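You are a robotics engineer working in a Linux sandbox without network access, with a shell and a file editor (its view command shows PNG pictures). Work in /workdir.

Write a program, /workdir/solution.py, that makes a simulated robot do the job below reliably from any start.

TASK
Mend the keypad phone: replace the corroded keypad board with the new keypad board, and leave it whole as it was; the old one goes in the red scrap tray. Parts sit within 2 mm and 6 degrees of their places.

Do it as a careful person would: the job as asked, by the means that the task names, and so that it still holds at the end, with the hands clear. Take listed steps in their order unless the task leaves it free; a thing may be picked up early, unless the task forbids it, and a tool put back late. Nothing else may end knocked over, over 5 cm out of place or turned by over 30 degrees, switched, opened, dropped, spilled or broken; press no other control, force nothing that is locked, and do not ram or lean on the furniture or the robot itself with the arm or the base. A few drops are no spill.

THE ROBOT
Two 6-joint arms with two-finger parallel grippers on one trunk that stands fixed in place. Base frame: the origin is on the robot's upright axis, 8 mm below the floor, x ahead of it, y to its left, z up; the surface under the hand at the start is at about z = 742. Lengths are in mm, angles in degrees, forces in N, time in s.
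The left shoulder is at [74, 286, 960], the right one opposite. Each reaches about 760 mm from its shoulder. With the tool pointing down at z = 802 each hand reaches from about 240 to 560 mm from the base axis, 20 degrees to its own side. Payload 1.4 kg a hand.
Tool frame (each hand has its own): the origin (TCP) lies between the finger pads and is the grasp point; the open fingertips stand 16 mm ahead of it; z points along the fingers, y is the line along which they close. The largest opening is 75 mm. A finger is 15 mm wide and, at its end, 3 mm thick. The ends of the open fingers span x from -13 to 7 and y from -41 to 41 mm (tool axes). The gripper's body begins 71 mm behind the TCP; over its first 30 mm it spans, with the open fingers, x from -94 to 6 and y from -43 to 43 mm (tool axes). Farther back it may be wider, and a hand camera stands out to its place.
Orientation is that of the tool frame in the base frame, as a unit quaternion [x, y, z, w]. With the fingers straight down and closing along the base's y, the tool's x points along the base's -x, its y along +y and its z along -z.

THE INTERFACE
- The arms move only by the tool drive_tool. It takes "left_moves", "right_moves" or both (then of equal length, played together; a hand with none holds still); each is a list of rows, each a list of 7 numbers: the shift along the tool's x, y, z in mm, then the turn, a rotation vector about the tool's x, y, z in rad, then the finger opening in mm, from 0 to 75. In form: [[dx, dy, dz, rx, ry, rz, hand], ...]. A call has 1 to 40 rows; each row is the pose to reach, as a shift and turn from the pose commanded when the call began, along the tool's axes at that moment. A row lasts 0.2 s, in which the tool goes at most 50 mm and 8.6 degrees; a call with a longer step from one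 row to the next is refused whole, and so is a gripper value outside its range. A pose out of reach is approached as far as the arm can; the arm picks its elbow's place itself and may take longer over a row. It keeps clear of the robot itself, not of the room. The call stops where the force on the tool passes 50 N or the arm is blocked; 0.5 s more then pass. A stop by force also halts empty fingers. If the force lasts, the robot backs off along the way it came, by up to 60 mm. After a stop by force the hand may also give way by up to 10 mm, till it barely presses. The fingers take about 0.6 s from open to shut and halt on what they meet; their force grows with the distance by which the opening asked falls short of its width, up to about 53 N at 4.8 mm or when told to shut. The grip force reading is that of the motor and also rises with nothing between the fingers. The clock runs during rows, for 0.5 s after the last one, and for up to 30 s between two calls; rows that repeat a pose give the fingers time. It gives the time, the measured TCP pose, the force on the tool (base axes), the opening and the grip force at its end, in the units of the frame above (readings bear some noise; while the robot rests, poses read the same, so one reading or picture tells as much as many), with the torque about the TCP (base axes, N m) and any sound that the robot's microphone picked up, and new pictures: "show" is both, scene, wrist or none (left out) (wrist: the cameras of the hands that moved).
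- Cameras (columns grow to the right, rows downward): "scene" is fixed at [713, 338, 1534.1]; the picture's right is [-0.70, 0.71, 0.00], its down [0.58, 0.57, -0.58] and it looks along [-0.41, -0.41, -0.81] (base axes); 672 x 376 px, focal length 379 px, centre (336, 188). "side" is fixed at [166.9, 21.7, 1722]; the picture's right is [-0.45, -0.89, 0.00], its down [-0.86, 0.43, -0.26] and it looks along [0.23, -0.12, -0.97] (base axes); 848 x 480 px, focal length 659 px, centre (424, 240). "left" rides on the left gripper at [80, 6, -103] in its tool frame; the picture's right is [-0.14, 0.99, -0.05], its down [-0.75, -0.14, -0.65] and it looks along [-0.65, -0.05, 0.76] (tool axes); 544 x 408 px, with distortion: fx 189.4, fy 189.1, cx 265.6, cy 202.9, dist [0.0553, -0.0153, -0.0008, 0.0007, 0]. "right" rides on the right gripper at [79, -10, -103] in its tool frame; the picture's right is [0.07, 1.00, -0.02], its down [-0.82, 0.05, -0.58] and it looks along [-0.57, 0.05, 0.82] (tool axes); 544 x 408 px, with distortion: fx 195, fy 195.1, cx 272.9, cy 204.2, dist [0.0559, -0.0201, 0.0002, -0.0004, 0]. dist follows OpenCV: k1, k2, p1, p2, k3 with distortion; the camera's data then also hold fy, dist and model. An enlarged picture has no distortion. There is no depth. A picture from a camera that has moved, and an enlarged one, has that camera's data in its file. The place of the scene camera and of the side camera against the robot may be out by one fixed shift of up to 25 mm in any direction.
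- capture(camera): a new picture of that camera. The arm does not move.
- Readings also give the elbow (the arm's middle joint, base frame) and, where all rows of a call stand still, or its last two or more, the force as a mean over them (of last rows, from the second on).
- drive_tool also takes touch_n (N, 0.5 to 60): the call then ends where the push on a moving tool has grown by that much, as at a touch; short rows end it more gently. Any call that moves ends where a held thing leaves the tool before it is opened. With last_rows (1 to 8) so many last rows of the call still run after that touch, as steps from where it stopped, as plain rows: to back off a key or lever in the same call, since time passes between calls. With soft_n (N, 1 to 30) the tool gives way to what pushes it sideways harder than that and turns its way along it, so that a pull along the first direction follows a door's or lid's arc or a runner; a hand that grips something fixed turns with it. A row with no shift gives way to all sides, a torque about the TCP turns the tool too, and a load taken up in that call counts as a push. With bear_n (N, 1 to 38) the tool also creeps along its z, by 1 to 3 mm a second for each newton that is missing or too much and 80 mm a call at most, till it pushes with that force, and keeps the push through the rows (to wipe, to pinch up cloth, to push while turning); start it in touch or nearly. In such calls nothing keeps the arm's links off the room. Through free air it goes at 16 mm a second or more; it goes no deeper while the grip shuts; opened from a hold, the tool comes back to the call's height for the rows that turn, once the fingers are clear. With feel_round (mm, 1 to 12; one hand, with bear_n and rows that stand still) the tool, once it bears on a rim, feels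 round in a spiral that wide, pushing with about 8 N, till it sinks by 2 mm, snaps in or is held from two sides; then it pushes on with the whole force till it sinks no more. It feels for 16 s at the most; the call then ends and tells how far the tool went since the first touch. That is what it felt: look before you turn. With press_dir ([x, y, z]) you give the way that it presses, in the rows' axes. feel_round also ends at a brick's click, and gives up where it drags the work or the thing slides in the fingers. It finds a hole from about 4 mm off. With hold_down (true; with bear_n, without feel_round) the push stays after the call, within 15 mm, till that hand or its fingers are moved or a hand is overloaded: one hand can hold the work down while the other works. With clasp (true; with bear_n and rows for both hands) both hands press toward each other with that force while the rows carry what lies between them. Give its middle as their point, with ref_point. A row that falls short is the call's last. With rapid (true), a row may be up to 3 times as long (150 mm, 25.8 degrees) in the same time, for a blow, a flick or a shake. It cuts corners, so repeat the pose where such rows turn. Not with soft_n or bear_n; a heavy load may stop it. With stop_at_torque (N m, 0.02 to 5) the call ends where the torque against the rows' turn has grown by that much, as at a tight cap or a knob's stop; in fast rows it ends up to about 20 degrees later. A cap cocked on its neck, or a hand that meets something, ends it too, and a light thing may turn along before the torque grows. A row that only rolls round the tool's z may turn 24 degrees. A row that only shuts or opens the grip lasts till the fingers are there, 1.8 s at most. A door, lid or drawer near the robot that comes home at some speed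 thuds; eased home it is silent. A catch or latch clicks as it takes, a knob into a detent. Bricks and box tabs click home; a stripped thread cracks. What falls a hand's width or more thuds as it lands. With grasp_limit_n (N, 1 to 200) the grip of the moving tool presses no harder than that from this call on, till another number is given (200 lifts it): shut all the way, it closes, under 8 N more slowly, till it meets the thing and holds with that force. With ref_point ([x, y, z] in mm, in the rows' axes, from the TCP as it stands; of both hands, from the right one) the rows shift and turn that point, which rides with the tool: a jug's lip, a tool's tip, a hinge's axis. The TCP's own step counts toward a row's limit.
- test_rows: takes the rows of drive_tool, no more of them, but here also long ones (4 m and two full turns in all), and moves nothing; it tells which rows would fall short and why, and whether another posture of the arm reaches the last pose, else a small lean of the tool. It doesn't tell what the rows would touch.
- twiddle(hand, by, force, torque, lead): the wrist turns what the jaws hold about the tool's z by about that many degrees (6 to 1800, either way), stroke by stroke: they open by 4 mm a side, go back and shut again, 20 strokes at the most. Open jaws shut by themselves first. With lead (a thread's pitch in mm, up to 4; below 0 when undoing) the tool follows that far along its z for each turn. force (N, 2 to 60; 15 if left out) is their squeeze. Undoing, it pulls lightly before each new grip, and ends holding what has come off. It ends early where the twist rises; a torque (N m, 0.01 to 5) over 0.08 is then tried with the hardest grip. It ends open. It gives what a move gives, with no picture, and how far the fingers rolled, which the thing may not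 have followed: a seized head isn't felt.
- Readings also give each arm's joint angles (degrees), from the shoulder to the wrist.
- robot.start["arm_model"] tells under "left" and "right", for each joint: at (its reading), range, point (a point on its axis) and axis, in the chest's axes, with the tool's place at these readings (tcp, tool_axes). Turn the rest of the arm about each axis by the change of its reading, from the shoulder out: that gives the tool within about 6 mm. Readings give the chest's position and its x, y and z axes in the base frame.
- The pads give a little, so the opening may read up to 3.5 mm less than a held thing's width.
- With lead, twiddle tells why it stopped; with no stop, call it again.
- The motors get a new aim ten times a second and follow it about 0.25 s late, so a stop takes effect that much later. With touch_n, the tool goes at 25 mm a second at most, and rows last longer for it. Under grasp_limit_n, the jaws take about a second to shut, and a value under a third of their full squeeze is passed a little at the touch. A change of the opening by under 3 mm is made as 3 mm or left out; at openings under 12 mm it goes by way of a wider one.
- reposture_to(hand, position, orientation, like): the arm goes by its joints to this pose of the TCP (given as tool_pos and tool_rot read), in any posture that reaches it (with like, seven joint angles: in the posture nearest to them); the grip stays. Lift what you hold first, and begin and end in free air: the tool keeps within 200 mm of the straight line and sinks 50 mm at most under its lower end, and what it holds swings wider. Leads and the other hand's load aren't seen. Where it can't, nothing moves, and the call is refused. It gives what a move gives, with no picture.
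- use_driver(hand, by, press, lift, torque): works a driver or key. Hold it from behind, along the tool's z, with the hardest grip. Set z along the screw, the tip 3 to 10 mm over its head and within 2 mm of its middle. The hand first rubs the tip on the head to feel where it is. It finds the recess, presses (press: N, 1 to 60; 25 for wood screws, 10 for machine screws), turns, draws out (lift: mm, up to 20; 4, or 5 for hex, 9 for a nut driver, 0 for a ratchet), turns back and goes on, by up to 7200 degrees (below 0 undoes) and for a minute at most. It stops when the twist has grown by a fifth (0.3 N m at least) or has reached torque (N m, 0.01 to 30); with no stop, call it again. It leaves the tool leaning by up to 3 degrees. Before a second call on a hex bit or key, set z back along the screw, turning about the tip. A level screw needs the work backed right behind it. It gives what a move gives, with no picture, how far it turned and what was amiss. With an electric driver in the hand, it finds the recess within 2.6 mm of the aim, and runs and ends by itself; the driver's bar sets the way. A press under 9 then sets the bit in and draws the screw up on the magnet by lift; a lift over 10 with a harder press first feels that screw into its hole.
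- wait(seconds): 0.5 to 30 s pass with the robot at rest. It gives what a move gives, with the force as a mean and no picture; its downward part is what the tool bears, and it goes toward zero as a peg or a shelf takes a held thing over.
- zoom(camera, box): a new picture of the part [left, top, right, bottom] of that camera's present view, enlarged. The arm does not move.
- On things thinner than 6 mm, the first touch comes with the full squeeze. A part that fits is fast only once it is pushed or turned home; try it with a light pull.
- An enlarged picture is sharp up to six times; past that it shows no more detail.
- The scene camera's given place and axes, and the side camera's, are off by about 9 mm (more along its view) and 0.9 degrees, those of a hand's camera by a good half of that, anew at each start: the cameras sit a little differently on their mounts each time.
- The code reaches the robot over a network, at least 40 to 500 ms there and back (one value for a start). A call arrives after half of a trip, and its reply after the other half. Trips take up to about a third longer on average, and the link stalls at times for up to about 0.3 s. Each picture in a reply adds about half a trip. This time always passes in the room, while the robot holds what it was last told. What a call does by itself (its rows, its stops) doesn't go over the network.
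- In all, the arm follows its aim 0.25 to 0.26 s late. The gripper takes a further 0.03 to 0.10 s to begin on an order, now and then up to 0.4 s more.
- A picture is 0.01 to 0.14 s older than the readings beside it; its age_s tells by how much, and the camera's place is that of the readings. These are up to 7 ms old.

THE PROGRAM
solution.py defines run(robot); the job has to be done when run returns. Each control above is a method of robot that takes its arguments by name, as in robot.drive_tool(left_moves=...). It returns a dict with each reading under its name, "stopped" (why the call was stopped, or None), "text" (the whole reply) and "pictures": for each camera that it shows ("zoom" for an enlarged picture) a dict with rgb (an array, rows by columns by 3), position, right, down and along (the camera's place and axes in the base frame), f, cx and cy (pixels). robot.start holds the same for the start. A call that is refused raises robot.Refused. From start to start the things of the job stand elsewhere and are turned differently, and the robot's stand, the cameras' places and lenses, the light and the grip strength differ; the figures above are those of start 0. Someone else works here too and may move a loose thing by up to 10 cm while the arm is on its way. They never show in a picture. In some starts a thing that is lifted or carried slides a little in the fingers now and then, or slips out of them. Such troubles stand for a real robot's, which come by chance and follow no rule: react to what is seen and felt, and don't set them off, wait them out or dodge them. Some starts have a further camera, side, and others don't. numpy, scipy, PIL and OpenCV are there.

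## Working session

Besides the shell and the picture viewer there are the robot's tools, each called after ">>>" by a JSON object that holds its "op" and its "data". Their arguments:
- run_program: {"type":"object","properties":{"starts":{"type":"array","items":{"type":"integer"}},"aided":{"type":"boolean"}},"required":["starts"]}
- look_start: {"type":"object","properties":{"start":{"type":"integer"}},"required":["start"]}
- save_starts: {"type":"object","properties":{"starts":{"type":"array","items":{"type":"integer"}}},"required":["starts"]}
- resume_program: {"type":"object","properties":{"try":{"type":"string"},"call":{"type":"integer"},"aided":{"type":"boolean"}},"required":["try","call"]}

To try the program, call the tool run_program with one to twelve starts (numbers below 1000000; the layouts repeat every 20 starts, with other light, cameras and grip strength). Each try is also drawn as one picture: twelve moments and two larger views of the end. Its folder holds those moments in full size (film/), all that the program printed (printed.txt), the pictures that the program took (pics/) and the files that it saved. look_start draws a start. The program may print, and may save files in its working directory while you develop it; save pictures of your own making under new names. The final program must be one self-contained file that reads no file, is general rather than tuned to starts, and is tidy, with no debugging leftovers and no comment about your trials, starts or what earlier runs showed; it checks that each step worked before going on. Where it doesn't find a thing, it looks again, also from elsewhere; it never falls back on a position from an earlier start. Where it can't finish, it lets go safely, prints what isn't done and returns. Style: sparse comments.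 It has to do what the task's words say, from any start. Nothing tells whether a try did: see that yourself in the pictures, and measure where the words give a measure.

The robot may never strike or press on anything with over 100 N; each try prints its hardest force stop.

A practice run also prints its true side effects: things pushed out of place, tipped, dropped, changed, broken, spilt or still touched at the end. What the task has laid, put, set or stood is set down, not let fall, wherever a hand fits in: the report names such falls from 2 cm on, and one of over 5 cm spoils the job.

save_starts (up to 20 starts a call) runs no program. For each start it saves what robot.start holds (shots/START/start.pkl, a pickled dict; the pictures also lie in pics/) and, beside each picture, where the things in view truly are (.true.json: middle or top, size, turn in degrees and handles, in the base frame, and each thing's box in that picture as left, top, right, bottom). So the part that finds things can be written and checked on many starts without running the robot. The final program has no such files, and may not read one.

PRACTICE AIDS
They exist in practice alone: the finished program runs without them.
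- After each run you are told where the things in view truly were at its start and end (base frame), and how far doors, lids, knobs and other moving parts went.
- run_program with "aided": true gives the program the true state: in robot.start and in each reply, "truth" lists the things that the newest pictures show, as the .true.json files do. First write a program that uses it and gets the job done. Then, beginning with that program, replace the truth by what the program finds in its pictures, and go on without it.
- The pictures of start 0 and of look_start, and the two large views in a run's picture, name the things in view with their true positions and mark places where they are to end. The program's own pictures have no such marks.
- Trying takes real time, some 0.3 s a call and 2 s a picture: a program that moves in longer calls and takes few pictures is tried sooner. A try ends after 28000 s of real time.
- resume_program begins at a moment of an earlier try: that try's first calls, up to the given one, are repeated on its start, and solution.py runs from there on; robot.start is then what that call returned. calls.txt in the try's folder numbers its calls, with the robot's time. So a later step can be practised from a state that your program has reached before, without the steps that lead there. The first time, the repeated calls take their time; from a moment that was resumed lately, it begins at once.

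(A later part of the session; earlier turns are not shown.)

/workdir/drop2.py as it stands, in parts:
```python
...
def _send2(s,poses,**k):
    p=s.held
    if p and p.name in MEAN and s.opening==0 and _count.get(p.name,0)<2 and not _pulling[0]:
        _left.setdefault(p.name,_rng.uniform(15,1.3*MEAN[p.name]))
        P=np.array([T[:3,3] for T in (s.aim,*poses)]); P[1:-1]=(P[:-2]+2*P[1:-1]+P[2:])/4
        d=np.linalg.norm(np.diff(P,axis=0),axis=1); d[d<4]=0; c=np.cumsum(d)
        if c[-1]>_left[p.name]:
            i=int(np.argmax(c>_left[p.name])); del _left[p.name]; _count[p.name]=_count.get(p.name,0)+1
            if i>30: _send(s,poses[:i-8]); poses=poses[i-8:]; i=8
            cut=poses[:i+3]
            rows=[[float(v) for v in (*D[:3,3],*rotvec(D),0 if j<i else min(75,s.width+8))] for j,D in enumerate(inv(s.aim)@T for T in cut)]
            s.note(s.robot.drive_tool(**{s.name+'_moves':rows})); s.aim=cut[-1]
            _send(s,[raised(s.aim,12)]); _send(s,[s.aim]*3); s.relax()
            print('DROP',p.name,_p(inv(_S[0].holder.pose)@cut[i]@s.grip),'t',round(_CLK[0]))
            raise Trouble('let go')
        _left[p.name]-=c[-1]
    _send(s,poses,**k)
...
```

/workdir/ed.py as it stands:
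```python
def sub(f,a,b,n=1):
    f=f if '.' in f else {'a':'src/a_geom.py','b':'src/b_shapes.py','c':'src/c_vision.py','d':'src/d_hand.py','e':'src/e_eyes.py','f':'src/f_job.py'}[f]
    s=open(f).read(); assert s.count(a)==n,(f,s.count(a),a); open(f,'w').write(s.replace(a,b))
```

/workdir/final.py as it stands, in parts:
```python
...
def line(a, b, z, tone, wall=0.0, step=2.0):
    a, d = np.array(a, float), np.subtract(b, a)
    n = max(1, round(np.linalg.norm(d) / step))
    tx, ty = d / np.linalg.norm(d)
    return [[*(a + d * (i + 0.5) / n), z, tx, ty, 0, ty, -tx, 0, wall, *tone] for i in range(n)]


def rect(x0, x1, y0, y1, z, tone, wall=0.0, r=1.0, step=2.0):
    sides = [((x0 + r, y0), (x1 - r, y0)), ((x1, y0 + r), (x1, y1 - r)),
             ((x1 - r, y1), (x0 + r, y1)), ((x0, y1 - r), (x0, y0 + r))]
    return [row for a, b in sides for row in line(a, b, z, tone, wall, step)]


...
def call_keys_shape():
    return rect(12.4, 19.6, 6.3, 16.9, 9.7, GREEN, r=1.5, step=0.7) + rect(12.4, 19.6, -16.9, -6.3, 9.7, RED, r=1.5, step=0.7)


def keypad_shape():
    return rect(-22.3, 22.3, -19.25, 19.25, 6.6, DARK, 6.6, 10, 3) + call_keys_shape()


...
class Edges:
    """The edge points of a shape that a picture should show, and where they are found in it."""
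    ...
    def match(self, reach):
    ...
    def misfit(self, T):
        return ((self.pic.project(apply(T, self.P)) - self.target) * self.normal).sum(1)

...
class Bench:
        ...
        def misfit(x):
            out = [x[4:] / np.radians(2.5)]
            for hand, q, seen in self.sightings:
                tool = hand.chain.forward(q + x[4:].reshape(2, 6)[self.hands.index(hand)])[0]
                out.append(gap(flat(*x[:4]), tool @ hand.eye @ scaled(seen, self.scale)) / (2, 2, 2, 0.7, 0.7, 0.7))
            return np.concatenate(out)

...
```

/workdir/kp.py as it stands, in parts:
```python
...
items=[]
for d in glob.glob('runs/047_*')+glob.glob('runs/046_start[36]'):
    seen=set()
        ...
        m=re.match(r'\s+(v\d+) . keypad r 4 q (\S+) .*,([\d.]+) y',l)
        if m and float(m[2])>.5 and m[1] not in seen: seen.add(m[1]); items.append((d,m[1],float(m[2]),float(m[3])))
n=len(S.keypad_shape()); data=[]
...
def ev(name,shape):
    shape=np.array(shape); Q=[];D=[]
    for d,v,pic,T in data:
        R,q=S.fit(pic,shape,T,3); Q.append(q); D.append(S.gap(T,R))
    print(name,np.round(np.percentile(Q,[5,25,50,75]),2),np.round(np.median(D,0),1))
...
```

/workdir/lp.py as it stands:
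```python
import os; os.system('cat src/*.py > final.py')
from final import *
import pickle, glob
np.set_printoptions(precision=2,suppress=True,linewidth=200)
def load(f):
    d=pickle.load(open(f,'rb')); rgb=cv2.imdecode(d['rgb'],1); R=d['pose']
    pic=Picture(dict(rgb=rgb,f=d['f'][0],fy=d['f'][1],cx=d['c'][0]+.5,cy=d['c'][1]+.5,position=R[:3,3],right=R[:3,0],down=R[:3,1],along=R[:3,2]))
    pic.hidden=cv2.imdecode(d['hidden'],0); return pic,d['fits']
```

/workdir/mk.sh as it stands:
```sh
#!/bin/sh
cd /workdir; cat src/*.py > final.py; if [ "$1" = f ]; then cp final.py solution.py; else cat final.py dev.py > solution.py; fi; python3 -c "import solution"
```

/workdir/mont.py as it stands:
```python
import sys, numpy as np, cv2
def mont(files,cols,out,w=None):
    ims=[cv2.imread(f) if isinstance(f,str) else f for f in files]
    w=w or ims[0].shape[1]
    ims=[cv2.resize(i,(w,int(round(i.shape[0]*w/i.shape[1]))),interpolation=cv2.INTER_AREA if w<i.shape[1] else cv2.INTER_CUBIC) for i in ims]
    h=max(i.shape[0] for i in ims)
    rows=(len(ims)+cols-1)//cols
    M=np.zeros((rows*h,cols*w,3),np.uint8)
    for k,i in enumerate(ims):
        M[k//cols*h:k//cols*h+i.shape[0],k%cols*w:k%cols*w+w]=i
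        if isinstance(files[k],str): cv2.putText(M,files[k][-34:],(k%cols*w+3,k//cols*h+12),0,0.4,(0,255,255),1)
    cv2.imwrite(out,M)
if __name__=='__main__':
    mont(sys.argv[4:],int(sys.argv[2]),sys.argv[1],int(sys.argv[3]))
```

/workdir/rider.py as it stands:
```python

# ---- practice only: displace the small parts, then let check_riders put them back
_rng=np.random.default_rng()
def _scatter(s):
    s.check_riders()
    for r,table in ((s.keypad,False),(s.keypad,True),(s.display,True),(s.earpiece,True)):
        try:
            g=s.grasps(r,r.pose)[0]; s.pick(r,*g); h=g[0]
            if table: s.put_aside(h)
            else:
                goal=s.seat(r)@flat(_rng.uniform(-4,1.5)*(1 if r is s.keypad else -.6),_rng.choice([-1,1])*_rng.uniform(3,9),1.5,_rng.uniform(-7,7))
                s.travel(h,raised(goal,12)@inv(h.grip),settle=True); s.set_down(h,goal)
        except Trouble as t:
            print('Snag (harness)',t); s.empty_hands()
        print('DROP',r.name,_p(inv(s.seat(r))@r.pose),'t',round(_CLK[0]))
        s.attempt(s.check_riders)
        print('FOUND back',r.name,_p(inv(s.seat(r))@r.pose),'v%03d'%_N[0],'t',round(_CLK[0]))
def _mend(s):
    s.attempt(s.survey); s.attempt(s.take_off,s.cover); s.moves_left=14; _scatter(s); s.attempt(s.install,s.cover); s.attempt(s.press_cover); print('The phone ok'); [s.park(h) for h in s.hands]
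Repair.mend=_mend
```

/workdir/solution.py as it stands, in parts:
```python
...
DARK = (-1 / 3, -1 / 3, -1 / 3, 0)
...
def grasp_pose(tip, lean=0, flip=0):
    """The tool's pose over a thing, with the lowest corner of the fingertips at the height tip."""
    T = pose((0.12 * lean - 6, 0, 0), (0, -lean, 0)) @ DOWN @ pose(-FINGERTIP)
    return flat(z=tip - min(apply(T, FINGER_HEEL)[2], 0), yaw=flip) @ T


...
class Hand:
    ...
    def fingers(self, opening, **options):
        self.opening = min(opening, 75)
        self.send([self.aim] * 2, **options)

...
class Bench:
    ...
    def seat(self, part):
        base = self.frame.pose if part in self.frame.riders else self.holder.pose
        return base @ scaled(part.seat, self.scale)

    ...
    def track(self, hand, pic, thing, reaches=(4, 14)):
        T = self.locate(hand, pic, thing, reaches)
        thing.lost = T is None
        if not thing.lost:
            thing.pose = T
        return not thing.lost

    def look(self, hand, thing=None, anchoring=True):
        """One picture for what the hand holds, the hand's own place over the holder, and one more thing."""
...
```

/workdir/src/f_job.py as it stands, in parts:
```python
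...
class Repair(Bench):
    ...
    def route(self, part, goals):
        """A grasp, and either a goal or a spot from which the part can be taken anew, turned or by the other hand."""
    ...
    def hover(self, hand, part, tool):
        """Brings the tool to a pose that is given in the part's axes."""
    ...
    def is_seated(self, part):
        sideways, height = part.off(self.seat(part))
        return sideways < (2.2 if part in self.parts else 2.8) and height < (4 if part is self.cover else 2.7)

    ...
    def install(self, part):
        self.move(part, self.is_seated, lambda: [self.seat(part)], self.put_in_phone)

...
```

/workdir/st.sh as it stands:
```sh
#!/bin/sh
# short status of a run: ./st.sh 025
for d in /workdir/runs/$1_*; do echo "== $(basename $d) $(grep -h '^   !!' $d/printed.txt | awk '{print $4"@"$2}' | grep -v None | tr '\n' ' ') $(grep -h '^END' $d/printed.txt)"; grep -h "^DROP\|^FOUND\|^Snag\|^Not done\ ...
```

```bash
cd /workdir; grep -n "pick keypad" -A9 runs/049_start0/printed.txt | grep "fingers\|pick" | head -2; awk '$0 ~ /(18[0-9]|19[0-9])\.[0-9] s/' runs/049_start0/calls.txt | cut -c1-150 | head -20; awk '/^DROP/{c++} c>=1' runs/049_start3/printed.txt | grep -v "mid frame\|phone holder\|empty_h\|install\|in holder" | cut -c1-125 | awk '!/r 14 q 0\.[0-2]/' | head -24
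```

```text
128:> pick keypad right 0 0 t 183
159:> pick keypad right 0 0 t 234
84 182.7 s drive_tool
85 182.7 s zoom
86 183.0 s zoom
87 183.2 s zoom
88 183.4 s zoom
89 187.4 s drive_tool
90 187.4 s zoom
91 191.8 s drive_tool
92 191.8 s zoom
93 195.9 s drive_tool
94 198.8 s drive_tool
DROP keypad (-71.0,-107.6,-16.9 y-1.8 t0.9) t 269
    go l (405.3,98.1,795.1 y6.5 t0.0) err [ 0.4 -0.5  0. ] [ 0.1 -0.   0.1] short 0.0 F [ 0.4 -0.6 -0.6] se e83
> search keypad t 275
    go l (250.0,400.0,913.9 y0.0 t0.0) err [-1.6 -0.  -1.9] [ 0.1  0.3 -0.1] short -2.0 F [ 2.5 -0.6  0.4]  e121
    go r (324.1,-19.5,909.9 y6.6 t0.0) err [3.9 1.8 1.1] [-0.5 -1.  -0.2] short 1.1 F [-1.8 -2.  -0.7]  e76
> spot right keypad True t 285
   v034 r keypad r 14 q 0.40 [-3.2 -2.8 -6.   0.   0.  -1.4] (278.6,198.2,723.9 y96.7 t0.0)
   v035 r keypad r 14 q 0.53 [ 0.3  2.6 -6.   0.   0.  -1.4] (318.0,-12.5,723.9 y6.8 t0.0)
   v035 r keypad r 4 q 0.47 [-0.1 -0.   0.   0.   0.   0. ] (317.9,-12.5,723.9 y6.8 t0.0)
   v035 r keypad r 14 q 0.31 [-1.  -4.1 -6.   0.   0.  -2.3] (313.8,-14.7,723.9 y-84.1 t0.0)
   v038 r keypad r 14 q 0.53 [  1.2  24.5 -12.    0.    0.   -4.1] (316.4,-16.4,723.9 y18.6 t0.0)
   v038 r keypad r 14 q 0.79 [ -4.6   7.  -12.    0.    0.    3. ] (318.0,-13.0,723.9 y7.7 t0.0)
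> pick keypad left 0 0 t 285
    go r (250.0,-400.0,913.9 y0.0 t0.0) err [ 1.4  0.8 -2. ] [ 0.4 -0.4 -0.1] short -2.0 F [-1.1  1.3 -0.6]  e123
    go l (319.0,-12.8,768.4 y7.7 t0.0) err [-0.1  0.  -0.4] [-0.1  0.1 -0.2] short -0.4 F [ 1.5 -1.5 -0.9] se e86
   v039 l keypad r 4 q 0.29 [2.9 0.6 0.  0.  0.  0.5] (320.9,-12.0,723.9 y8.2 t0.0)
   v039 l keypad r 14 q 0.52 [ 3.2 -6.4  0.   0.   0.  -0.9] (322.0,-18.9,723.9 y6.8 t0.0)
Snag: the keypad isn't where it was.
    go l (405.2,98.1,795.1 y6.7 t0.0) err [ 1.4 -0.7 -0.5] [0.2 0.1 0.1] short -0.5 F [ 0.8 -0.8  0.1] se e82
> search keypad t 317
    go l (250.0,400.0,913.9 y0.0 t0.0) err [ 1.6  1.9 -0.5] [-0.3 -0.3 -0.3] short -0.4 F [ 1.8 -1.  -0.5]  e120
    go r (319.0,-12.8,909.9 y6.6 t0.0) err [ 2.6 -0.7 -1.6] [-0.5 -0.8 -0. ] short -1.7 F [-2.7 -2.  -0.4]  e77
> spot right keypad True t 328
   v041 r keypad r 14 q 0.36 [-4.8 -2.2 -6.   0.   0.  -1.4] (278.0,196.4,723.9 y95.7 t0.0)
```

```bash
cd /workdir && cat > kp2.py <<'EOF'
from lp import *
import final as S
ims=[]
for f in ('runs/049_start3/v039.pkl','runs/047_start6/v036.pkl','runs/046_start3/v138.pkl'):
    pic,fits=load(f); T=fits[-1][-2]
    ck=S.call_keys_shape()
    keys=[]
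    for i in range(4):
        for y in (-11.6,0,11.6):
            x=16-8.2*(i+1); keys+=S.rect(x-3.6,x+3.6,y-5.3,y+5.3,9.7,S.DARK,r=1.5,step=1)
    sh=np.array(ck+keys+S.rect(-22.3,22.3,-19.25,19.25,6.6,S.DARK,6.6,3,1))
    im=cv2.resize(pic.rgb[...,::-1],None,fx=2,fy=2,interpolation=cv2.INTER_CUBIC)
    e=Edges(pic,sh,T,lambda T:[]); e.match(3); r=e.misfit(T)
    for uv,a,w in zip(e.uv,r,e.weight): cv2.circle(im,tuple(np.rint(((uv+.5)*2-.5)*16).astype(int).tolist()),16,(0,255,0) if abs(a)<1.2 and w>0 else (255,0,255),-1,cv2.LINE_AA,4)
    c=(e.uv.mean(0)*2).astype(int); ims.append(cv2.convertScaleAbs(im[c[1]-300:c[1]+200,c[0]-250:c[0]+250],alpha=1.5))
cv2.imwrite('view/a.png',np.hstack(ims))
EOF
python3 kp2.py; cat final.py > solution.py; cat >> solution.py <<'EOF'

def run(robot):
    def d(z,o,n=3,**k):
        r=robot.drive_tool(right_moves=[[0,0,z*(i+1)/n,0,0,0,o] for i in range(n)],**k); return r['right_gripper_width'],r['right_gripper_force'],r['stopped'] and 'STOP'
    for lim,o in ((2,0),(3,0),(4,0),(3,33),(6,33),(4,0),(6,0)):
        out=[d(0,o,2,grasp_limit_n=lim),d(0,o,15),d(-9,o,8),d(0,o,25),d(9,o,8),d(0,52)]
        print(lim,o,out)
EOF
```

```text
(no output)
```

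View /workdir/view/a.png

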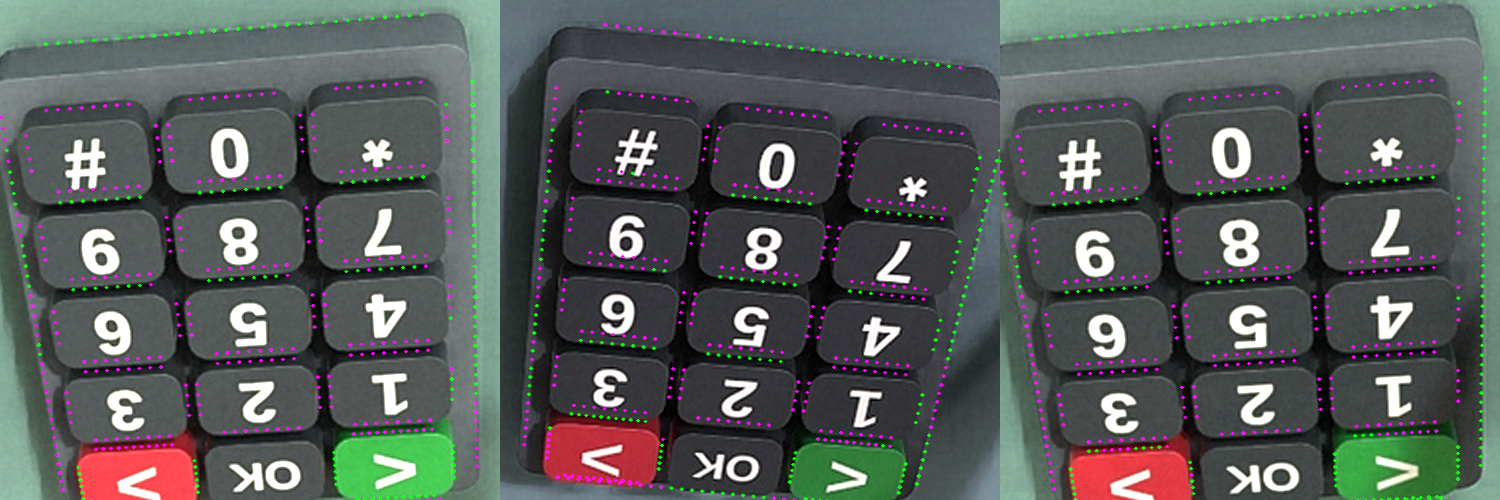

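>>> {"op": "resume_program", "data": {"try": "049_start0", "call": 93, "aided": true}}

```text
start 0: the program ran to its end; ended at 316 s after 42 calls; force stops 0; side effects: the hand isn't clear of kp display; picture: runs/050_start0/film.png
truly, at the start (base frame, mm): new keypad board middle [394.0, -358.0, 752.0], turned 97.0 degrees; grey rubber keypad middle [374.0, -99.0, 772.0], turned -101.0 degrees; small phone display middle [420.0, -108.0, 770.0], turned -101.0 degrees; black back shell middle [398.0, -104.0, 759.0], turned -101.0 degrees; orange front cover middle [398.0, -104.0, 766.0], turned -101.0 degrees; scrap top [499.0, 174.0, 746.0], turned -106.0 degrees; narrow board rest middle [389.0, -360.0, 746.0], turned -90.0 degrees; red scrap tray middle [499.0, 174.0, 755.0], turned -106.0 degrees; leaflet middle [632.0, -152.0, 877.0], turned -102.0 degrees
truly, at the end (base frame, mm): new keypad board middle [394.0, -358.0, 752.0], turned 97.0 degrees; white mid frame middle [397.0, -104.0, 766.0], turned -101.0 degrees; grey rubber keypad middle [373.0, -98.0, 772.0], turned -101.0 degrees; small phone display middle [419.0, -108.0, 770.0], turned -101.0 degrees; gold earpiece middle [447.0, -114.0, 770.0], turned -101.0 degrees; black back shell middle [398.0, -104.0, 759.0], turned -101.0 degrees; orange front cover middle [281.0, -189.0, 752.0], turned -101.0 degrees; scrap top [499.0, 174.0, 746.0], turned -106.0 degrees; leaflet middle [632.0, -152.0, 877.0], turned -102.0 degrees; narrow board rest middle [389.0, -360.0, 746.0], turned -90.0 degrees; red scrap tray middle [499.0, 174.0, 755.0], turned -106.0 degrees
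2 0 [(34.2, 2.9, None), (34.2, 3.3, None), (34.2, 3.5, None), (34.2, 2.9, None), (34.2, 3.0, None), (52.1, 0.1, None)]
3 0 [(39.5, 5.9, None), (39.5, 6.1, None), (39.5, 6.1, None), (39.5, 5.6, None), (39.5, 5.9, None), (52.4, 0.0, None)]
4 0 [(39.5, 5.4, None), (39.5, 5.8, None), (39.5, 5.1, None), (39.5, 5.7, None), (39.5, 5.1, None), (52.4, 0.0, None)]
3 33 [(39.5, 5.0, None), (39.5, 5.6, None), (39.5, 6.0, None), (39.5, 5.8, None), (39.5, 5.6, None), (52.4, 0.0, None)]
6 33 [(39.5, 10.2, None), (37.5, 5.7, None), (37.5, 5.9, None), (37.5, 6.2, None), (37.5, 5.9, None), (51.5, 0.0, None)]
4 0 [(39.5, 4.8, None), (39.5, 5.2, None), (39.5, 4.8, None), (39.5, 4.9, None), (39.5, 5.3, None), (52.4, 0.0, None)]
6 0 [(39.5, 9.5, None), (39.5, 9.4, None), (39.5, 8.8, None), (39.5, 9.2, None), (39.5, 9.6, None), (52.4, 0.0, None)]
```

```bash
cd /workdir; sed -i '/^for h,z in/,$d' kp.py && sed -i "s#glob.glob('runs/047_\*')#glob.glob('runs/04[789]_*')#; s/float(m\[2\])>.5/float(m[2])>.45/" kp.py && cat >> kp.py <<'EOF'
data=data[::2]
L=np.negative(S.DARK)
def K(p,hw,far):
    out=[]
    for i in range(1,5):
        x=16-p*i
        for y in (-11.6,0,11.6):
            out+=S.line((x+far,y-3.5),(x+far,y+3.5),9.7,L,0,3.5)
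        for y in (-5.8,5.8):
            out+=S.line((x+2,y-5.8+hw),(x-2,y-5.8+hw),9.7,L)+S.line((x-2,y+5.8-hw),(x+2,y+5.8-hw),9.7,L)
    return out+S.line((-22.3,12),(-22.3,-12),6.6,S.DARK,6.6)+ck
for a in ((8,5.3,3.6),(7.9,5.3,3.6),(8.1,5.3,3.6),(8,5.1,3.6),(8,5.5,3.6),(8,5.3,3.3)): ev(str(a),K(*a))
ev('mid',[r for i in range(-2,3) for r in S.rect(8*i-3.6,8*i+3.6,-5.3,5.3,9.7,L,r=1.5)]+ck)
ev('mid+end',[r for i in range(-2,3) for r in S.rect(8*i-3.6,8*i+3.6,-5.3,5.3,9.7,L,r=1.5)]+ck+S.line((-22.3,12),(-22.3,-12),6.6,S.DARK,6.6))
ev('mid+base',[r for i in range(-2,3) for r in S.rect(8*i-3.6,8*i+3.6,-5.3,5.3,9.7,L,r=1.5,step=1.2)]+S.keypad_shape())
EOF
python3 kp.py
```

```text
188
now [0.45 0.6  0.79 0.88] [ 0.  -0.  -0.  -0.1 -0.2 -0.1]
(8, 5.3, 3.6) [0.43 0.83 0.88 0.93] [ 0.2 -0.  -0.3 -0.1 -0.8  0.1]
(7.9, 5.3, 3.6) [0.42 0.74 0.87 0.93] [ 0.5 -0.  -0.8 -0.2 -1.8  0.1]
(8.1, 5.3, 3.6) [0.44 0.85 0.9  0.94] [-0.1 -0.   0.2 -0.1  0.3  0.1]
(8, 5.1, 3.6) [0.42 0.79 0.88 0.92] [ 0.3 -0.  -0.5 -0.1 -1.   0.1]
(8, 5.5, 3.6) [0.41 0.75 0.87 0.91] [ 0.3 -0.  -0.5 -0.1 -1.   0.1]
(8, 5.3, 3.3) [0.43 0.83 0.9  0.93] [-0.1 -0.   0.1 -0.1  0.2  0.2]
mid [0.36 0.77 0.84 0.87] [ 0.2 -0.  -0.1  0.  -0.5  0.2]
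mid+end [0.38 0.8  0.85 0.88] [ 0.1 -0.  -0.2 -0.  -0.5  0.2]
mid+base [0.35 0.79 0.81 0.85] [ 0.  -0.  -0.1 -0.1 -0.5  0.2]
```

```bash
cd /workdir && cat > e_.py <<'EOF'
from ed import sub
sub('b','''    return rect(-22.3, 22.3, -19.25, 19.25, 6.6, DARK, 6.6, 10, 3) + call_keys_shape()
''','''    rows, key = line((-22.3, 12), (-22.3, -12), 6.6, DARK, 6.6) + call_keys_shape(), np.negative(DARK)
    for x in (-16.4, -8.3, -0.2, 7.9):
        for y in (-11.6, 0, 11.6):
            rows += line((x + 3.6, y - 3.5), (x + 3.6, y + 3.5), 9.7, key, step=3.5)
        for y in (-5.8, 5.8):
            rows += line((x + 2, y - 0.5), (x - 2, y - 0.5), 9.7, key) + line((x - 2, y + 0.5), (x + 2, y + 0.5), 9.7, key)
    return rows
''')
sub('e','''            if not self.track(hand, pic, hand.held):''','''            if not self.track(hand, pic, hand.held) and hand.held is not self.keypad:  # a grip squashes its keys''')
sub('f','''        """The rubber keypad would give way to any force, so it is gripped by width."""
        width, soft = part.size[1] * self.scale - 0.5, part is self.keypad
        hand.fingers(width - 2 if soft else 0, grasp_limit_n=part.squeeze)
        if abs(hand.width - width) > (3 if soft else 2):
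''','''        hand.fingers(0, grasp_limit_n=part.squeeze)
        if not self.fits_grip(hand, part, 2):
''')
sub('f','''    def pinch(self, hand, part):
''','''    def fits_grip(self, hand, part, play):
        squash = 6 if part is self.keypad else 0
        return -play - squash <= hand.width + 0.5 - part.size[1] * self.scale <= play

    def pinch(self, hand, part):
''')
sub('f','''            if part and abs(hand.width - part.size[1] * self.scale) > 4:''','''            if part and not self.fits_grip(hand, part, 4):''')
sub('f','''            if hand.held or hand.opening == 0:
''','''            if hand.opening == 0:
''')
sub('e','''(44, 38, 6.5), DARK, (-23, 3.4), 0.8, 8, 8)''','''(44, 38.5, 6.5), DARK, (-23, 3.4), 0.8, 8, 2)''')
EOF
python3 e_.py && ./mk.sh && cat rider.py >> solution.py
```

```text
(no output)
```

>>> {"op": "run_program", "data": {"starts": [0,3,6], "aided": true}}

```text
start 0: the program ran to its end; ended at 703 s after 288 calls; force stops 0; side effects: none; picture: runs/051_start0/film.png
truly, at the start (base frame, mm): new keypad board middle [394.0, -358.0, 752.0], turned 97.0 degrees; grey rubber keypad middle [374.0, -99.0, 772.0], turned -101.0 degrees; small phone display middle [420.0, -108.0, 770.0], turned -101.0 degrees; black back shell middle [398.0, -104.0, 759.0], turned -101.0 degrees; orange front cover middle [398.0, -104.0, 766.0], turned -101.0 degrees; scrap top [499.0, 174.0, 746.0], turned -106.0 degrees; narrow board rest middle [389.0, -360.0, 746.0], turned -90.0 degrees; red scrap tray middle [499.0, 174.0, 755.0], turned -106.0 degrees; leaflet middle [632.0, -152.0, 877.0], turned -102.0 degrees
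truly, at the end (base frame, mm): new keypad board middle [394.0, -358.0, 752.0], turned 97.0 degrees; white mid frame middle [398.0, -104.0, 766.0], turned -101.0 degrees; grey rubber keypad middle [261.0, -65.0, 747.0], turned -109.0 degrees; small phone display middle [420.0, -109.0, 770.0], turned -101.0 degrees; black back shell middle [398.0, -104.0, 759.0], turned -101.0 degrees; orange front cover middle [398.0, -104.0, 766.0], turned -101.0 degrees; corroded keypad board middle [397.0, -104.0, 761.0], turned -102.0 degrees; scrap top [499.0, 174.0, 746.0], turned -106.0 degrees; narrow board rest middle [389.0, -360.0, 746.0], turned -90.0 degrees; red scrap tray middle [499.0, 174.0, 755.0], turned -106.0 degrees
y0.0 t0.0) err [-0.7  1.2 -4.1] [0.2 0.7 0.4] short -3.9 F [ 0.9  0.4 -1.6]  e118
END t 703 cpu 12
==============================================================================================================================================================================================================================================================================================================================================================================================================================================================================================================================================================================================================================================================================================================================================================================================================================================================================================================================================================================================================================================================================================================================================================================================================================================================================================================================================================================================================================================================================================================================================================================================================================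==================================================================================================================================================================================================================================================================================================================================================================================================================================================================================================================================================================================================================================================================================================================================================================================================================================================================

start 3: the program ran to its end; ended at 2674 s after 1477 calls; force stops 0; side effects: none; picture: runs/051_start3/film.png
truly, at the start (base frame, mm): new keypad board middle [573.0, -173.0, 741.0], turned 90.0 degrees; grey rubber keypad middle [386.0, 85.0, 760.0], turned -85.0 degrees; small phone display middle [432.0, 89.0, 759.0], turned -85.0 degrees; black back shell middle [410.0, 87.0, 748.0], turned -85.0 degrees; orange front cover middle [410.0, 87.0, 755.0], turned -85.0 degrees; scrap top [501.0, 401.0, 736.0], turned -107.0 degrees; red scrap tray middle [501.0, 401.0, 744.0], turned -107.0 degrees; narrow board rest middle [569.0, -178.0, 736.0], turned -90.0 degrees; leaflet middle [680.0, 105.0, 865.0], turned -76.0 degrees
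truly, at the end (base frame, mm): new keypad board middle [573.0, -173.0, 741.0], turned 90.0 degrees; white mid frame middle [409.0, 87.0, 755.0], turned -85.0 degrees; grey rubber keypad middle [323.0, 64.0, 743.0], turned 174.0 degrees; small phone display middle [431.0, 89.0, 759.0], turned -84.0 degrees; gold earpiece middle [294.0, 67.0, 736.0], turned -83.0 degrees; black back shell middle [410.0, 87.0, 748.0], turned -85.0 degrees; orange front cover middle [307.0, 183.0, 741.0], turned -85.0 degrees; corroded keypad board middle [410.0, 87.0, 750.0], turned -85.0 degrees; scrap top [501.0, 401.0, 736.0], turned -107.0 degrees; red scrap tray middle [501.0, 401.0, 744.0], turned -107.0 degrees; privacy film pack middle [219.0, -612.0, 640.0], turned 5.0 degrees; screen glass pack middle [217.0, -643.0, 640.0], turned 4.0 degrees; earpiece pack middle [212.0, -675.0, 629.0], turned 5.0 degrees; bottom right small parts cabinet drawer middle [525.0, 834.0, 926.0], slid to 0.0 (shut 0.0, open 125.0); privacy film pack middle [234.0, -701.0, 635.0], turned 4.0 degrees; third right small parts cabinet drawer middle [525.0, 834.0, 999.0], slid to 0.0 (shut 0.0, open 125.0)
truly, parts that move: third right small parts cabinet drawer slides from 0 (shut) to 125 (open) mm: 0 at the start, 0 to 0 on the way, 0 at the end; second right small parts cabinet drawer slides from 0 (shut) to 125 (open) mm: 0 at the start, 0 to 0 on the way, 0 at the end; bottom right small parts cabinet drawer slides from 0 (shut) to 125 (open) mm: 0 at the start, 0 to 0 on the way, 0 at the end
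(f"the {thing.name} isn't found")
<run_path>.Trouble: the earpiece isn't found

END t 2674 cpu 131
=============================================================================================================================================================================================================================================================================================================================================================================================================================================================================================================================================================================================================================================================================================================================================================================================================================================================================================================================================================================================================================================================================================================================================================================================================================================================================================================================================================================================================================================================================================================================================================================================================================================================================================================================================================================================================================================================================================================================================================================================================================================================================================================================================================================================================================================================================================================================================================================================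===================================================================================================

start 6: the program ran to its end; ended at 965 s after 368 calls; force stops 0; side effects: none; picture: runs/051_start6/film.png
truly, at the start (base frame, mm): new keypad board middle [479.0, -320.0, 752.0], turned 113.0 degrees; grey rubber keypad middle [299.0, -40.0, 770.0], turned -96.0 degrees; small phone display middle [342.0, -45.0, 768.0], turned -96.0 degrees; black back shell middle [321.0, -43.0, 759.0], turned -96.0 degrees; orange front cover middle [321.0, -43.0, 765.0], turned -96.0 degrees; scrap top [452.0, 287.0, 747.0], turned -102.0 degrees; narrow board rest middle [475.0, -318.0, 747.0], turned -93.0 degrees; leaflet middle [577.0, -57.0, 872.0], turned -102.0 degrees; red scrap tray middle [452.0, 287.0, 755.0], turned -102.0 degrees
truly, at the end (base frame, mm): new keypad board middle [479.0, -320.0, 752.0], turned 113.0 degrees; white mid frame middle [321.0, -43.0, 765.0], turned -96.0 degrees; grey rubber keypad middle [300.0, -41.0, 770.0], turned -96.0 degrees; small phone display middle [342.0, -45.0, 768.0], turned -96.0 degrees; gold earpiece middle [369.0, -47.0, 768.0], turned 84.0 degrees; black back shell middle [321.0, -43.0, 759.0], turned -96.0 degrees; orange front cover middle [321.0, -43.0, 765.0], turned -96.0 degrees; corroded keypad board middle [321.0, -43.0, 760.0], turned -96.0 degrees; scrap top [452.0, 287.0, 747.0], turned -102.0 degrees; narrow board rest middle [475.0, -318.0, 747.0], turned -93.0 degrees; red scrap tray middle [452.0, 287.0, 755.0], turned -102.0 degrees; coiled cable middle [417.0, 711.0, 914.0]; bottom right small parts cabinet drawer middle [573.0, 670.0, 937.0], slid to 0.0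 (shut 0.0, open 125.0)
truly, parts that move: bottom right small parts cabinet drawer slides from 0 (shut) to 125 (open) mm: 0 at the start, 0 to 0 on the way, 0 at the end; third right small parts cabinet drawer slides from 0 (shut) to 125 (open) mm: 0 at the start, 0 to 0 on the way, 0 at the end
y0.0 t0.0) err [-0.3  1.8 -3.4] [0.1 0.4 0.3] short -3.4 F [-1.2  1.  -0.7]  e119
END t 964 cpu 21
===============================================================================================================================================================================================================================================================================================================================================================================================================================================================================================================================================================================================================================================================================================================================================================================================================================================================================================================================================================================================================================================================================================================================================================================================================================================================================================================================================================================================================================================================================================================================================================================================================================================================================================================================================================================================================================================================================================================================================================================================================================================================================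=================================================================================================================================================================================================================================================================================================================================================================================================================
```

```bash
cd /workdir && ./st.sh 051 | cut -c1-100 | head -70; for d in runs/051_*; do awk '/^> pick/{k=$3} k=="keypad"&&/fingers 0/{printf "%s ", $3}' $d/printed.txt; echo; done
```

```text
== 051_start0 pop@114 snap@670  END t 703 cpu 12
      1 DROP keypad (-3.1,12.5,-0.1 y2.6 t0.1) t 229
      1 FOUND back keypad (-0.7,0.6,-0.2 y-0.2 t0.2) v048 t 322
      1 DROP keypad (-101.3,63.0,-24.6 y1.1 t0.2) t 371
      1 FOUND back keypad (-1.1,0.1,-0.1 y-0.0 t0.2) v062 t 424
      1 DROP display (-145.5,65.1,-24.3 y0.5 t0.2) t 473
      1 FOUND back display (-1.7,0.2,-0.0 y-0.1 t0.1) v077 t 529
      1 DROP earpiece (-158.7,0.4,-24.4 y-0.1 t0.1) t 575
      1 FOUND back earpiece (0.3,1.8,0.1 y-3.8 t0.2) v091 t 628
      1 The phone ok
== 051_start3 pop@142  END t 2674 cpu 131
      1 DROP keypad (-4.6,0.9,-0.0 y-1.0 t0.1) t 259
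      1 Snag: the left arm stopped in row 15 (left hand): the held thing left the tool; the commande
      1 Snag: the grip on the keypad is 30.0 mm wide.
      1 FOUND back keypad (0.7,-1.5,-0.0 y1.9 t0.1) v096 t 698
      1 DROP keypad (-73.8,-107.0,-23.9 y0.0 t0.1) t 749
      1 FOUND back keypad (-0.7,-1.4,-0.0 y-0.1 t0.1) v112 t 819
      1 DROP display (-116.6,-105.6,-23.8 y-0.3 t0.1) t 875
      1 FOUND back display (-0.3,0.1,-0.0 y-0.2 t0.3) v125 t 930
      1 Snag (harness) the earpiece isn't seen where it was put
      1 DROP earpiece (-160.5,-15.7,-12.7 y-0.5 t0.1) t 990
      9 Snag: the earpiece isn't found.
      1 CRASH Tb (most recent call last):
== 051_start6 pop@115 snap@950  END t 964 cpu 21
      1 DROP keypad (-2.7,6.8,0.1 y-6.2 t0.0) t 233
      1 FOUND back keypad (-0.8,-0.8,0.1 y0.0 t0.1) v046 t 337
      1 DROP keypad (-11.0,106.7,-22.8 y0.2 t0.1) t 385
      1 FOUND back keypad (0.6,0.6,0.1 y0.0 t0.1) v074 t 530
      1 DROP display (-55.5,105.7,-22.7 y0.2 t0.1) t 577
      1 FOUND back display (-0.0,-0.3,0.2 y0.2 t0.0) v095 t 672
      1 DROP earpiece (-82.3,89.9,-22.9 y0.5 t0.0) t 726
      1 Snag: the earpiece isn't where it was.
      1 FOUND back earpiece (-1.0,-1.6,0.2 y4.3 t0.0) v115 t 846
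      1 The phone ok
39.5 38.1 39.5 37.5 39.5 
37.2 38.5 30.0 36.4 36.8 31.8 38.2 34.6 38.5 
34.8 35.4 37.1 36.9 32.8 36.9 
```

```bash
cd /workdir; awk '/> pick earpiece/{c++} c==1' runs/051_start0/printed.txt | grep -v "mid frame\|phone holder\|empty_h\|install\|in holder" | cut -c1-125 | head -24; v=$(awk '/> pick earpiece/{c++} c>=1' runs/051_start0/printed.txt | grep -o " v[0-9][0-9][0-9]" | uniq | head -8); python3 mont.py view/a.png 4 400 $(for x in $v; do echo runs/051_start0/$x.jpg; done)
```

```text
> pick earpiece right 0 0 t 529
    go r (459.8,-97.2,805.5 y-9.1 t0.0) err [-0.1  0.  -2.6] [-0.   0.3 -0.2] short -2.6 F [ 0.8 -0.1 -0.7] se e59
   v078 r earpiece r 4 q 0.81 [-1.2  0.4  0.1  0.   0.  -1. ] (457.7,-96.4,761.6 y-10.0 t0.0)
    go r (458.7,-96.6,786.6 y-10.0 t0.0) err [-0.9 -0.6  1.2] [0.2 0.  0.1] short 1.2 F [-2.5 -0.6  0.1] se e63
   v079 r earpiece r 4 q 0.94 [-0.1 -0.3  0.   0.   0.  -0. ] (457.5,-96.7,761.6 y-10.1 t0.0)
    go r (458.5,-96.8,780.6 y-10.1 t0.0) err [0.8 0.4 0.2] [-0.2 -0.2  0.1] short 0.1 F [0.  1.1 0. ] se e63
   fingers 0 15.1
    go r (459.0,-96.5,789.1 y-10.2 t0.2) err [ 0.6 -0.2  0.4] [-0.  -0.2  0.1] short 0.3 F [ 2.4 -0.4 -0.7] shto e63
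    go r (459.6,-96.6,792.0 y-10.3 t0.5) err [-1.4  0.8 -1.2] [0.1 0.1 0. ] short -1.2 F [-0.5 -0.5  0. ] se e63
   v080 r earpiece r 4 q 0.50 [ 0.4 -0.1 -0.   0.1  0.1  0.3] (457.1,-96.2,771.3 y-9.9 t0.0)
   v080 r earpiece r 14 q 0.50 [ 0.4 -0.1 -0.   0.1  0.1  0.3] (457.1,-96.2,771.3 y-9.9 t0.0)
> put_on_table right (299.0,-71.5,737.5 y-9.9 t0.0) t 554
    go r (300.1,-71.1,775.0 y-10.3 t0.3) err [1.9 0.5 2. ] [-0.4 -0.3 -0.1] short 1.8 F [-0.2 -1.  -0.9] se e109
   v081 r earpiece r 4 q 0.50 [ 0.  -0.1  0.  -0.4  0.3 -0.3] (301.1,-71.1,757.5 y-10.1 t0.0)
   v081 r earpiece r 14 q 0.50 [ 0.  -0.1  0.  -0.4  0.3 -0.3] (301.1,-71.1,757.5 y-10.1 t0.0)
    go r (300.0,-71.2,755.0 y-10.0 t0.8) err [2.2 1.  3.1] [-0.4 -0.2  0. ] short 3.0 F [-0.2  0.2  1.3] seto e111
    go r (300.0,-71.2,757.0 y-10.0 t0.8) err [ 0.9 -0.6  0.8] [0.  0.1 0.1] short 0.9 F [-0.1  0.3  2.3] tose e111
   fingers 27.1 27.2
    go r (300.4,-71.3,807.5 y-9.9 t0.7) err [-0.1 -0.7 -0.1] [ 0.1 -0.  -0.1] short -0.1 F [0.7 1.  0.4] se e108
   v082 r earpiece r 4 q 0.94 [ 1.3  1.2 -0.9  0.  -0.1  0.8] (301.3,-71.1,737.5 y-9.2 t0.0)
DROP earpiece (-158.7,0.4,-24.4 y-0.1 t0.1) t 575
    go r (408.4,-88.7,809.2 y-9.1 t0.0) err [-0.2  0.   0.9] [ 0.  -0.1  0.1] short 0.9 F [ 0.  -0.1  0.5] se e79
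```

View /workdir/view/a.png

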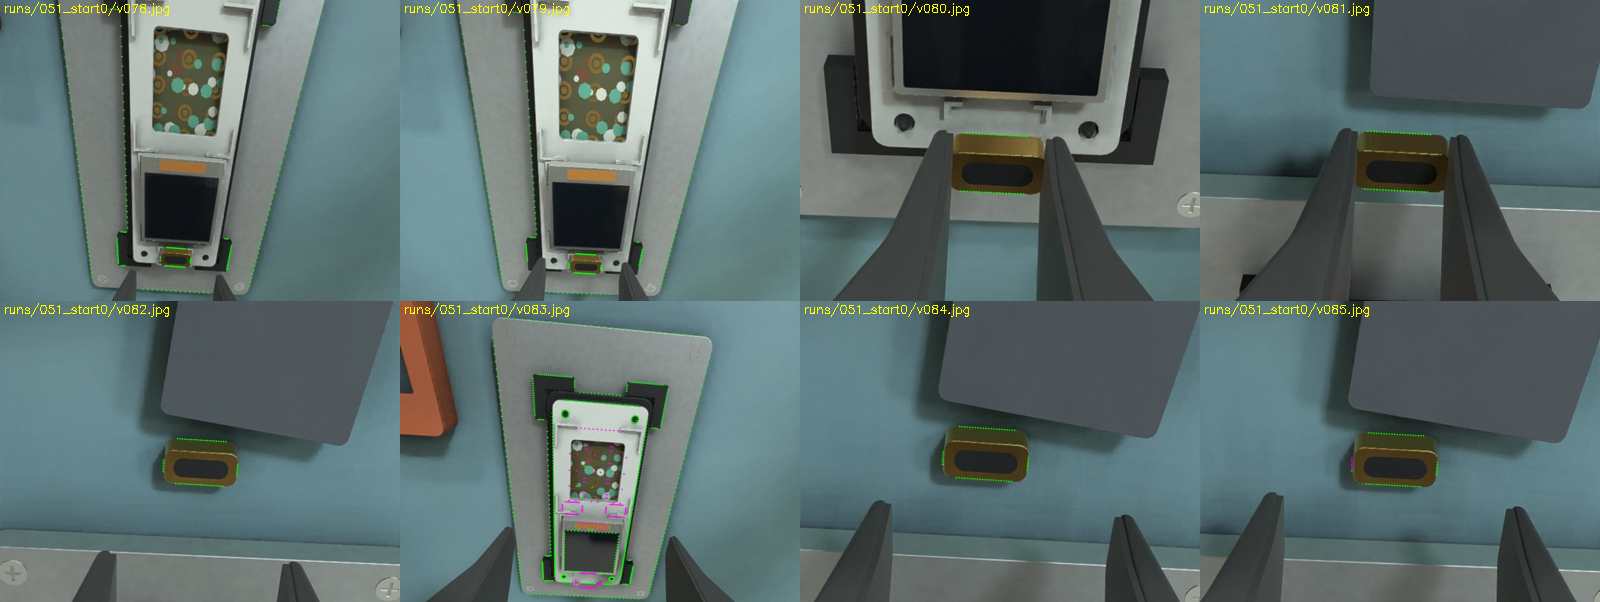

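```bash
cd /workdir && python3 mont.py view/a.png 4 400 runs/051_start0/v0{63,64,65,66,67,68}.jpg $(awk '/> pick display/{c++} c>=1' runs/051_start3/printed.txt | grep -o " v[0-9][0-9][0-9]" | uniq | sed -n '3p;6p' | sed 's# #runs/051_start3/#; s/$/.jpg/'); awk '/> pick display/{c++} c==1' runs/051_start0/printed.txt | grep -v "mid frame\|phone holder\|empty_h\|install\|in holder" | cut -c1-125 | head -20
```

```text
> pick display right 0 0 t 424
    go r (431.5,-92.5,805.5 y-9.2 t0.0) err [-0.3 -0.1  1.3] [-0.  -0.1 -0. ] short 1.3 F [-3.2 -0.5  0. ] se e71
   v063 r display r 4 q 0.97 [-0.5  0.4  0.   0.   0.   0.1] (430.1,-91.9,761.5 y-9.1 t0.0)
    go r (431.1,-92.0,784.3 y-9.1 t0.0) err [ 0.6  0.5 -0.2] [-0.  -0.  -0.1] short -0.2 F [-1.2 -0.8 -0.5] se e72
   v064 r display r 4 q 0.94 [ 0.1  0.   0.   0.   0.  -0. ] (430.1,-91.9,761.5 y-9.2 t0.0)
    go r (431.1,-92.0,778.3 y-9.2 t0.0) err [0.8 0.3 0.9] [-0.  -0.1  0.2] short 0.9 F [-0.3 -0.5 -0.8] se e73
    go r (431.1,-92.0,778.3 y-9.2 t0.0) err [0.  0.7 0.5] [-0.  -0.  -0.2] short 0.6 F [-1.4 -0.8  0. ] se e73
   fingers 0 35.3
    go r (431.1,-92.1,787.1 y-9.0 t0.2) err [-0.  -0.6 -1.5] [ 0.  -0.   0.1] short -1.5 F [ 2.1  0.1 -0.1] shto e73
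    go r (431.1,-92.7,790.0 y-9.1 t0.2) err [-0.9 -0.7 -2.3] [0.  0.2 0.1] short -2.3 F [ 0.2 -0.2 -0.7] se e73
   v065 r display r 4 q 0.92 [-0.6 -0.1 -0.   0.  -0.2  0.1] (428.6,-93.2,770.1 y-9.3 t0.0)
> put_on_table right (291.3,-24.7,737.5 y-9.3 t0.0) t 452
    go r (292.9,-24.9,773.0 y-9.2 t0.4) err [-0.5 -0.9  0.4] [ 0.2 -0.1 -0.2] short 0.5 F [-1.5 -0.4 -0.1] se e101
   v066 r display r 4 q 0.92 [ 0.  -0.  -0.   0.2  0.1  0. ] (290.9,-25.7,755.9 y-9.1 t0.0)
    go r (292.9,-24.9,753.0 y-9.2 t0.4) err [ 1.7  2.3 13.5] [-0.6  0.1 -0.1] short 13.5 F [-0.2  0.1  6.8] seto e100
    go r (292.9,-24.9,765.6 y-9.2 t0.4) err [1.5 0.7 1.2] [-0.4 -0.2 -0.1] short 1.1 F [-0.2 -0.9 -0.7] tose e101
   fingers 47.3 47.3
    go r (294.3,-24.0,807.5 y-9.1 t0.0) err [ 0.1  1.  -0.8] [-0.1  0.  -0.1] short -0.8 F [ 1.   1.5 -0.4] se e98
   v067 r display r 4 q 0.12 [  2.3   1.8 -11.7  -0.4   0.2   0.6] (295.5,-22.4,737.5 y-8.6 t0.0)
   v067 r display r 14 q 0.97 [  1.   19.3 -11.9  -0.4   0.2   0.6] (297.1,-4.9,737.5 y-8.6 t0.0)
```

View /workdir/view/a.png

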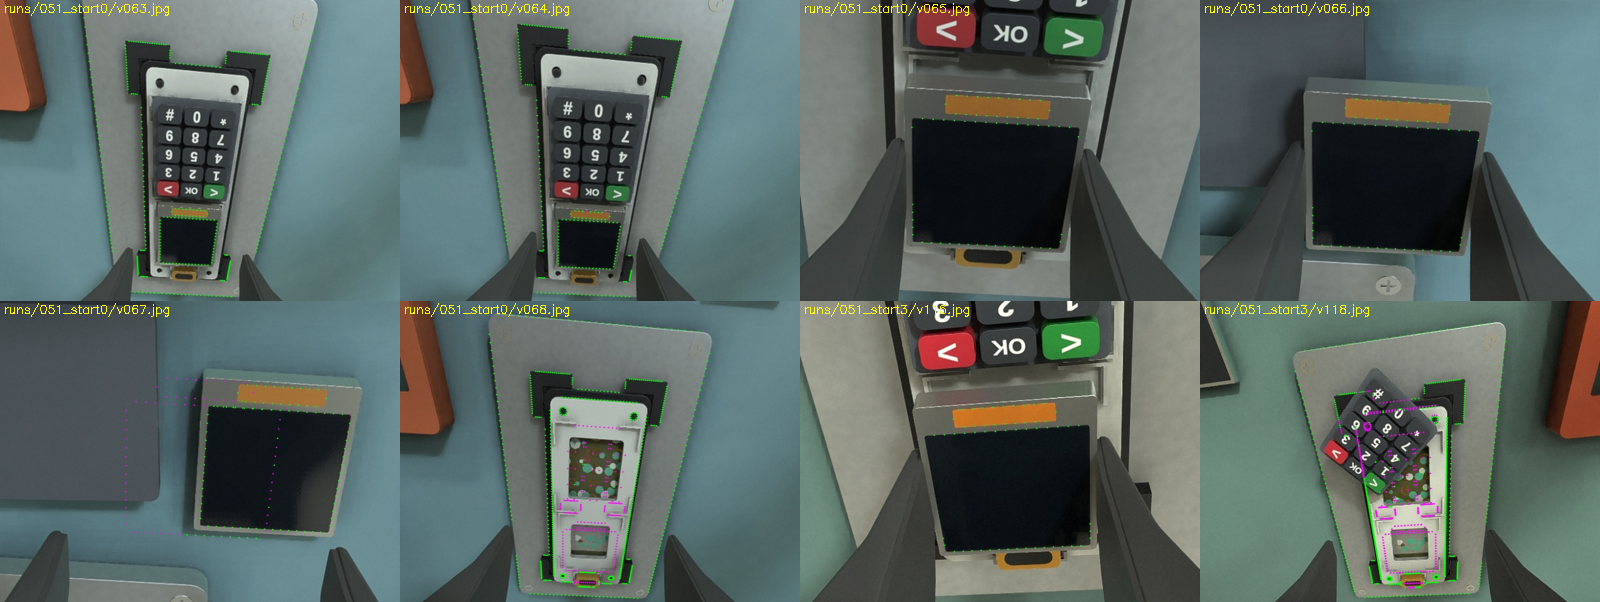

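```bash
cd /workdir && cat > e_.py <<'EOF'
from ed import sub
sub('e','''(45 if part is self.cover else 35)''','''(45 if part in (self.cover, *self.frame.riders) else 35)''')
sub('f','''        hand, lean, _ = self.route(self.frame, [self.frame.pose])[0]
        hand.opening = 75
        self.hover(hand, self.frame, grasp_pose(35, lean))
        for rider in self.frame.riders:
            if rider.pose is None:
                rider.pose = self.seat(rider)
                self.look(hand, rider)
        for rider in self.frame.riders:
            self.install(rider)
''','''        for _ in range(3):
            hand, lean, _ = self.route(self.frame, [self.frame.pose])[0]
            hand.opening = 75
            self.hover(hand, self.frame, grasp_pose(35, lean))
            for rider in self.frame.riders:
                if rider.pose is None or self.is_seated(rider):
                    rider.pose = self.seat(rider)
                    self.look(hand, rider)
            astray = [rider for rider in self.frame.riders if rider.lost or not self.is_seated(rider)]
            if not astray:
                break
            for rider in astray:
                self.install(rider)
''')
EOF
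grep -c "astray" src/f_job.py; grep -q astray src/f_job.py || python3 e_.py; ./mk.sh && grep -c "astray" src/f_job.py && mkdir -p bak/src052 && cp src/*.py bak/src052/ && sed "s/^MEAN=.*/MEAN={'mid frame':260}/; s/_count.get(p.name,0)<2/_count.get(p.name,0)<1/" drop2.py > drop4.py && cat drop4.py >> solution.py && python3 -c "import solution"; grep -l "left the tool" runs/0[34]*_start*/printed.txt | wc -l
```

```text
0
3
23
```

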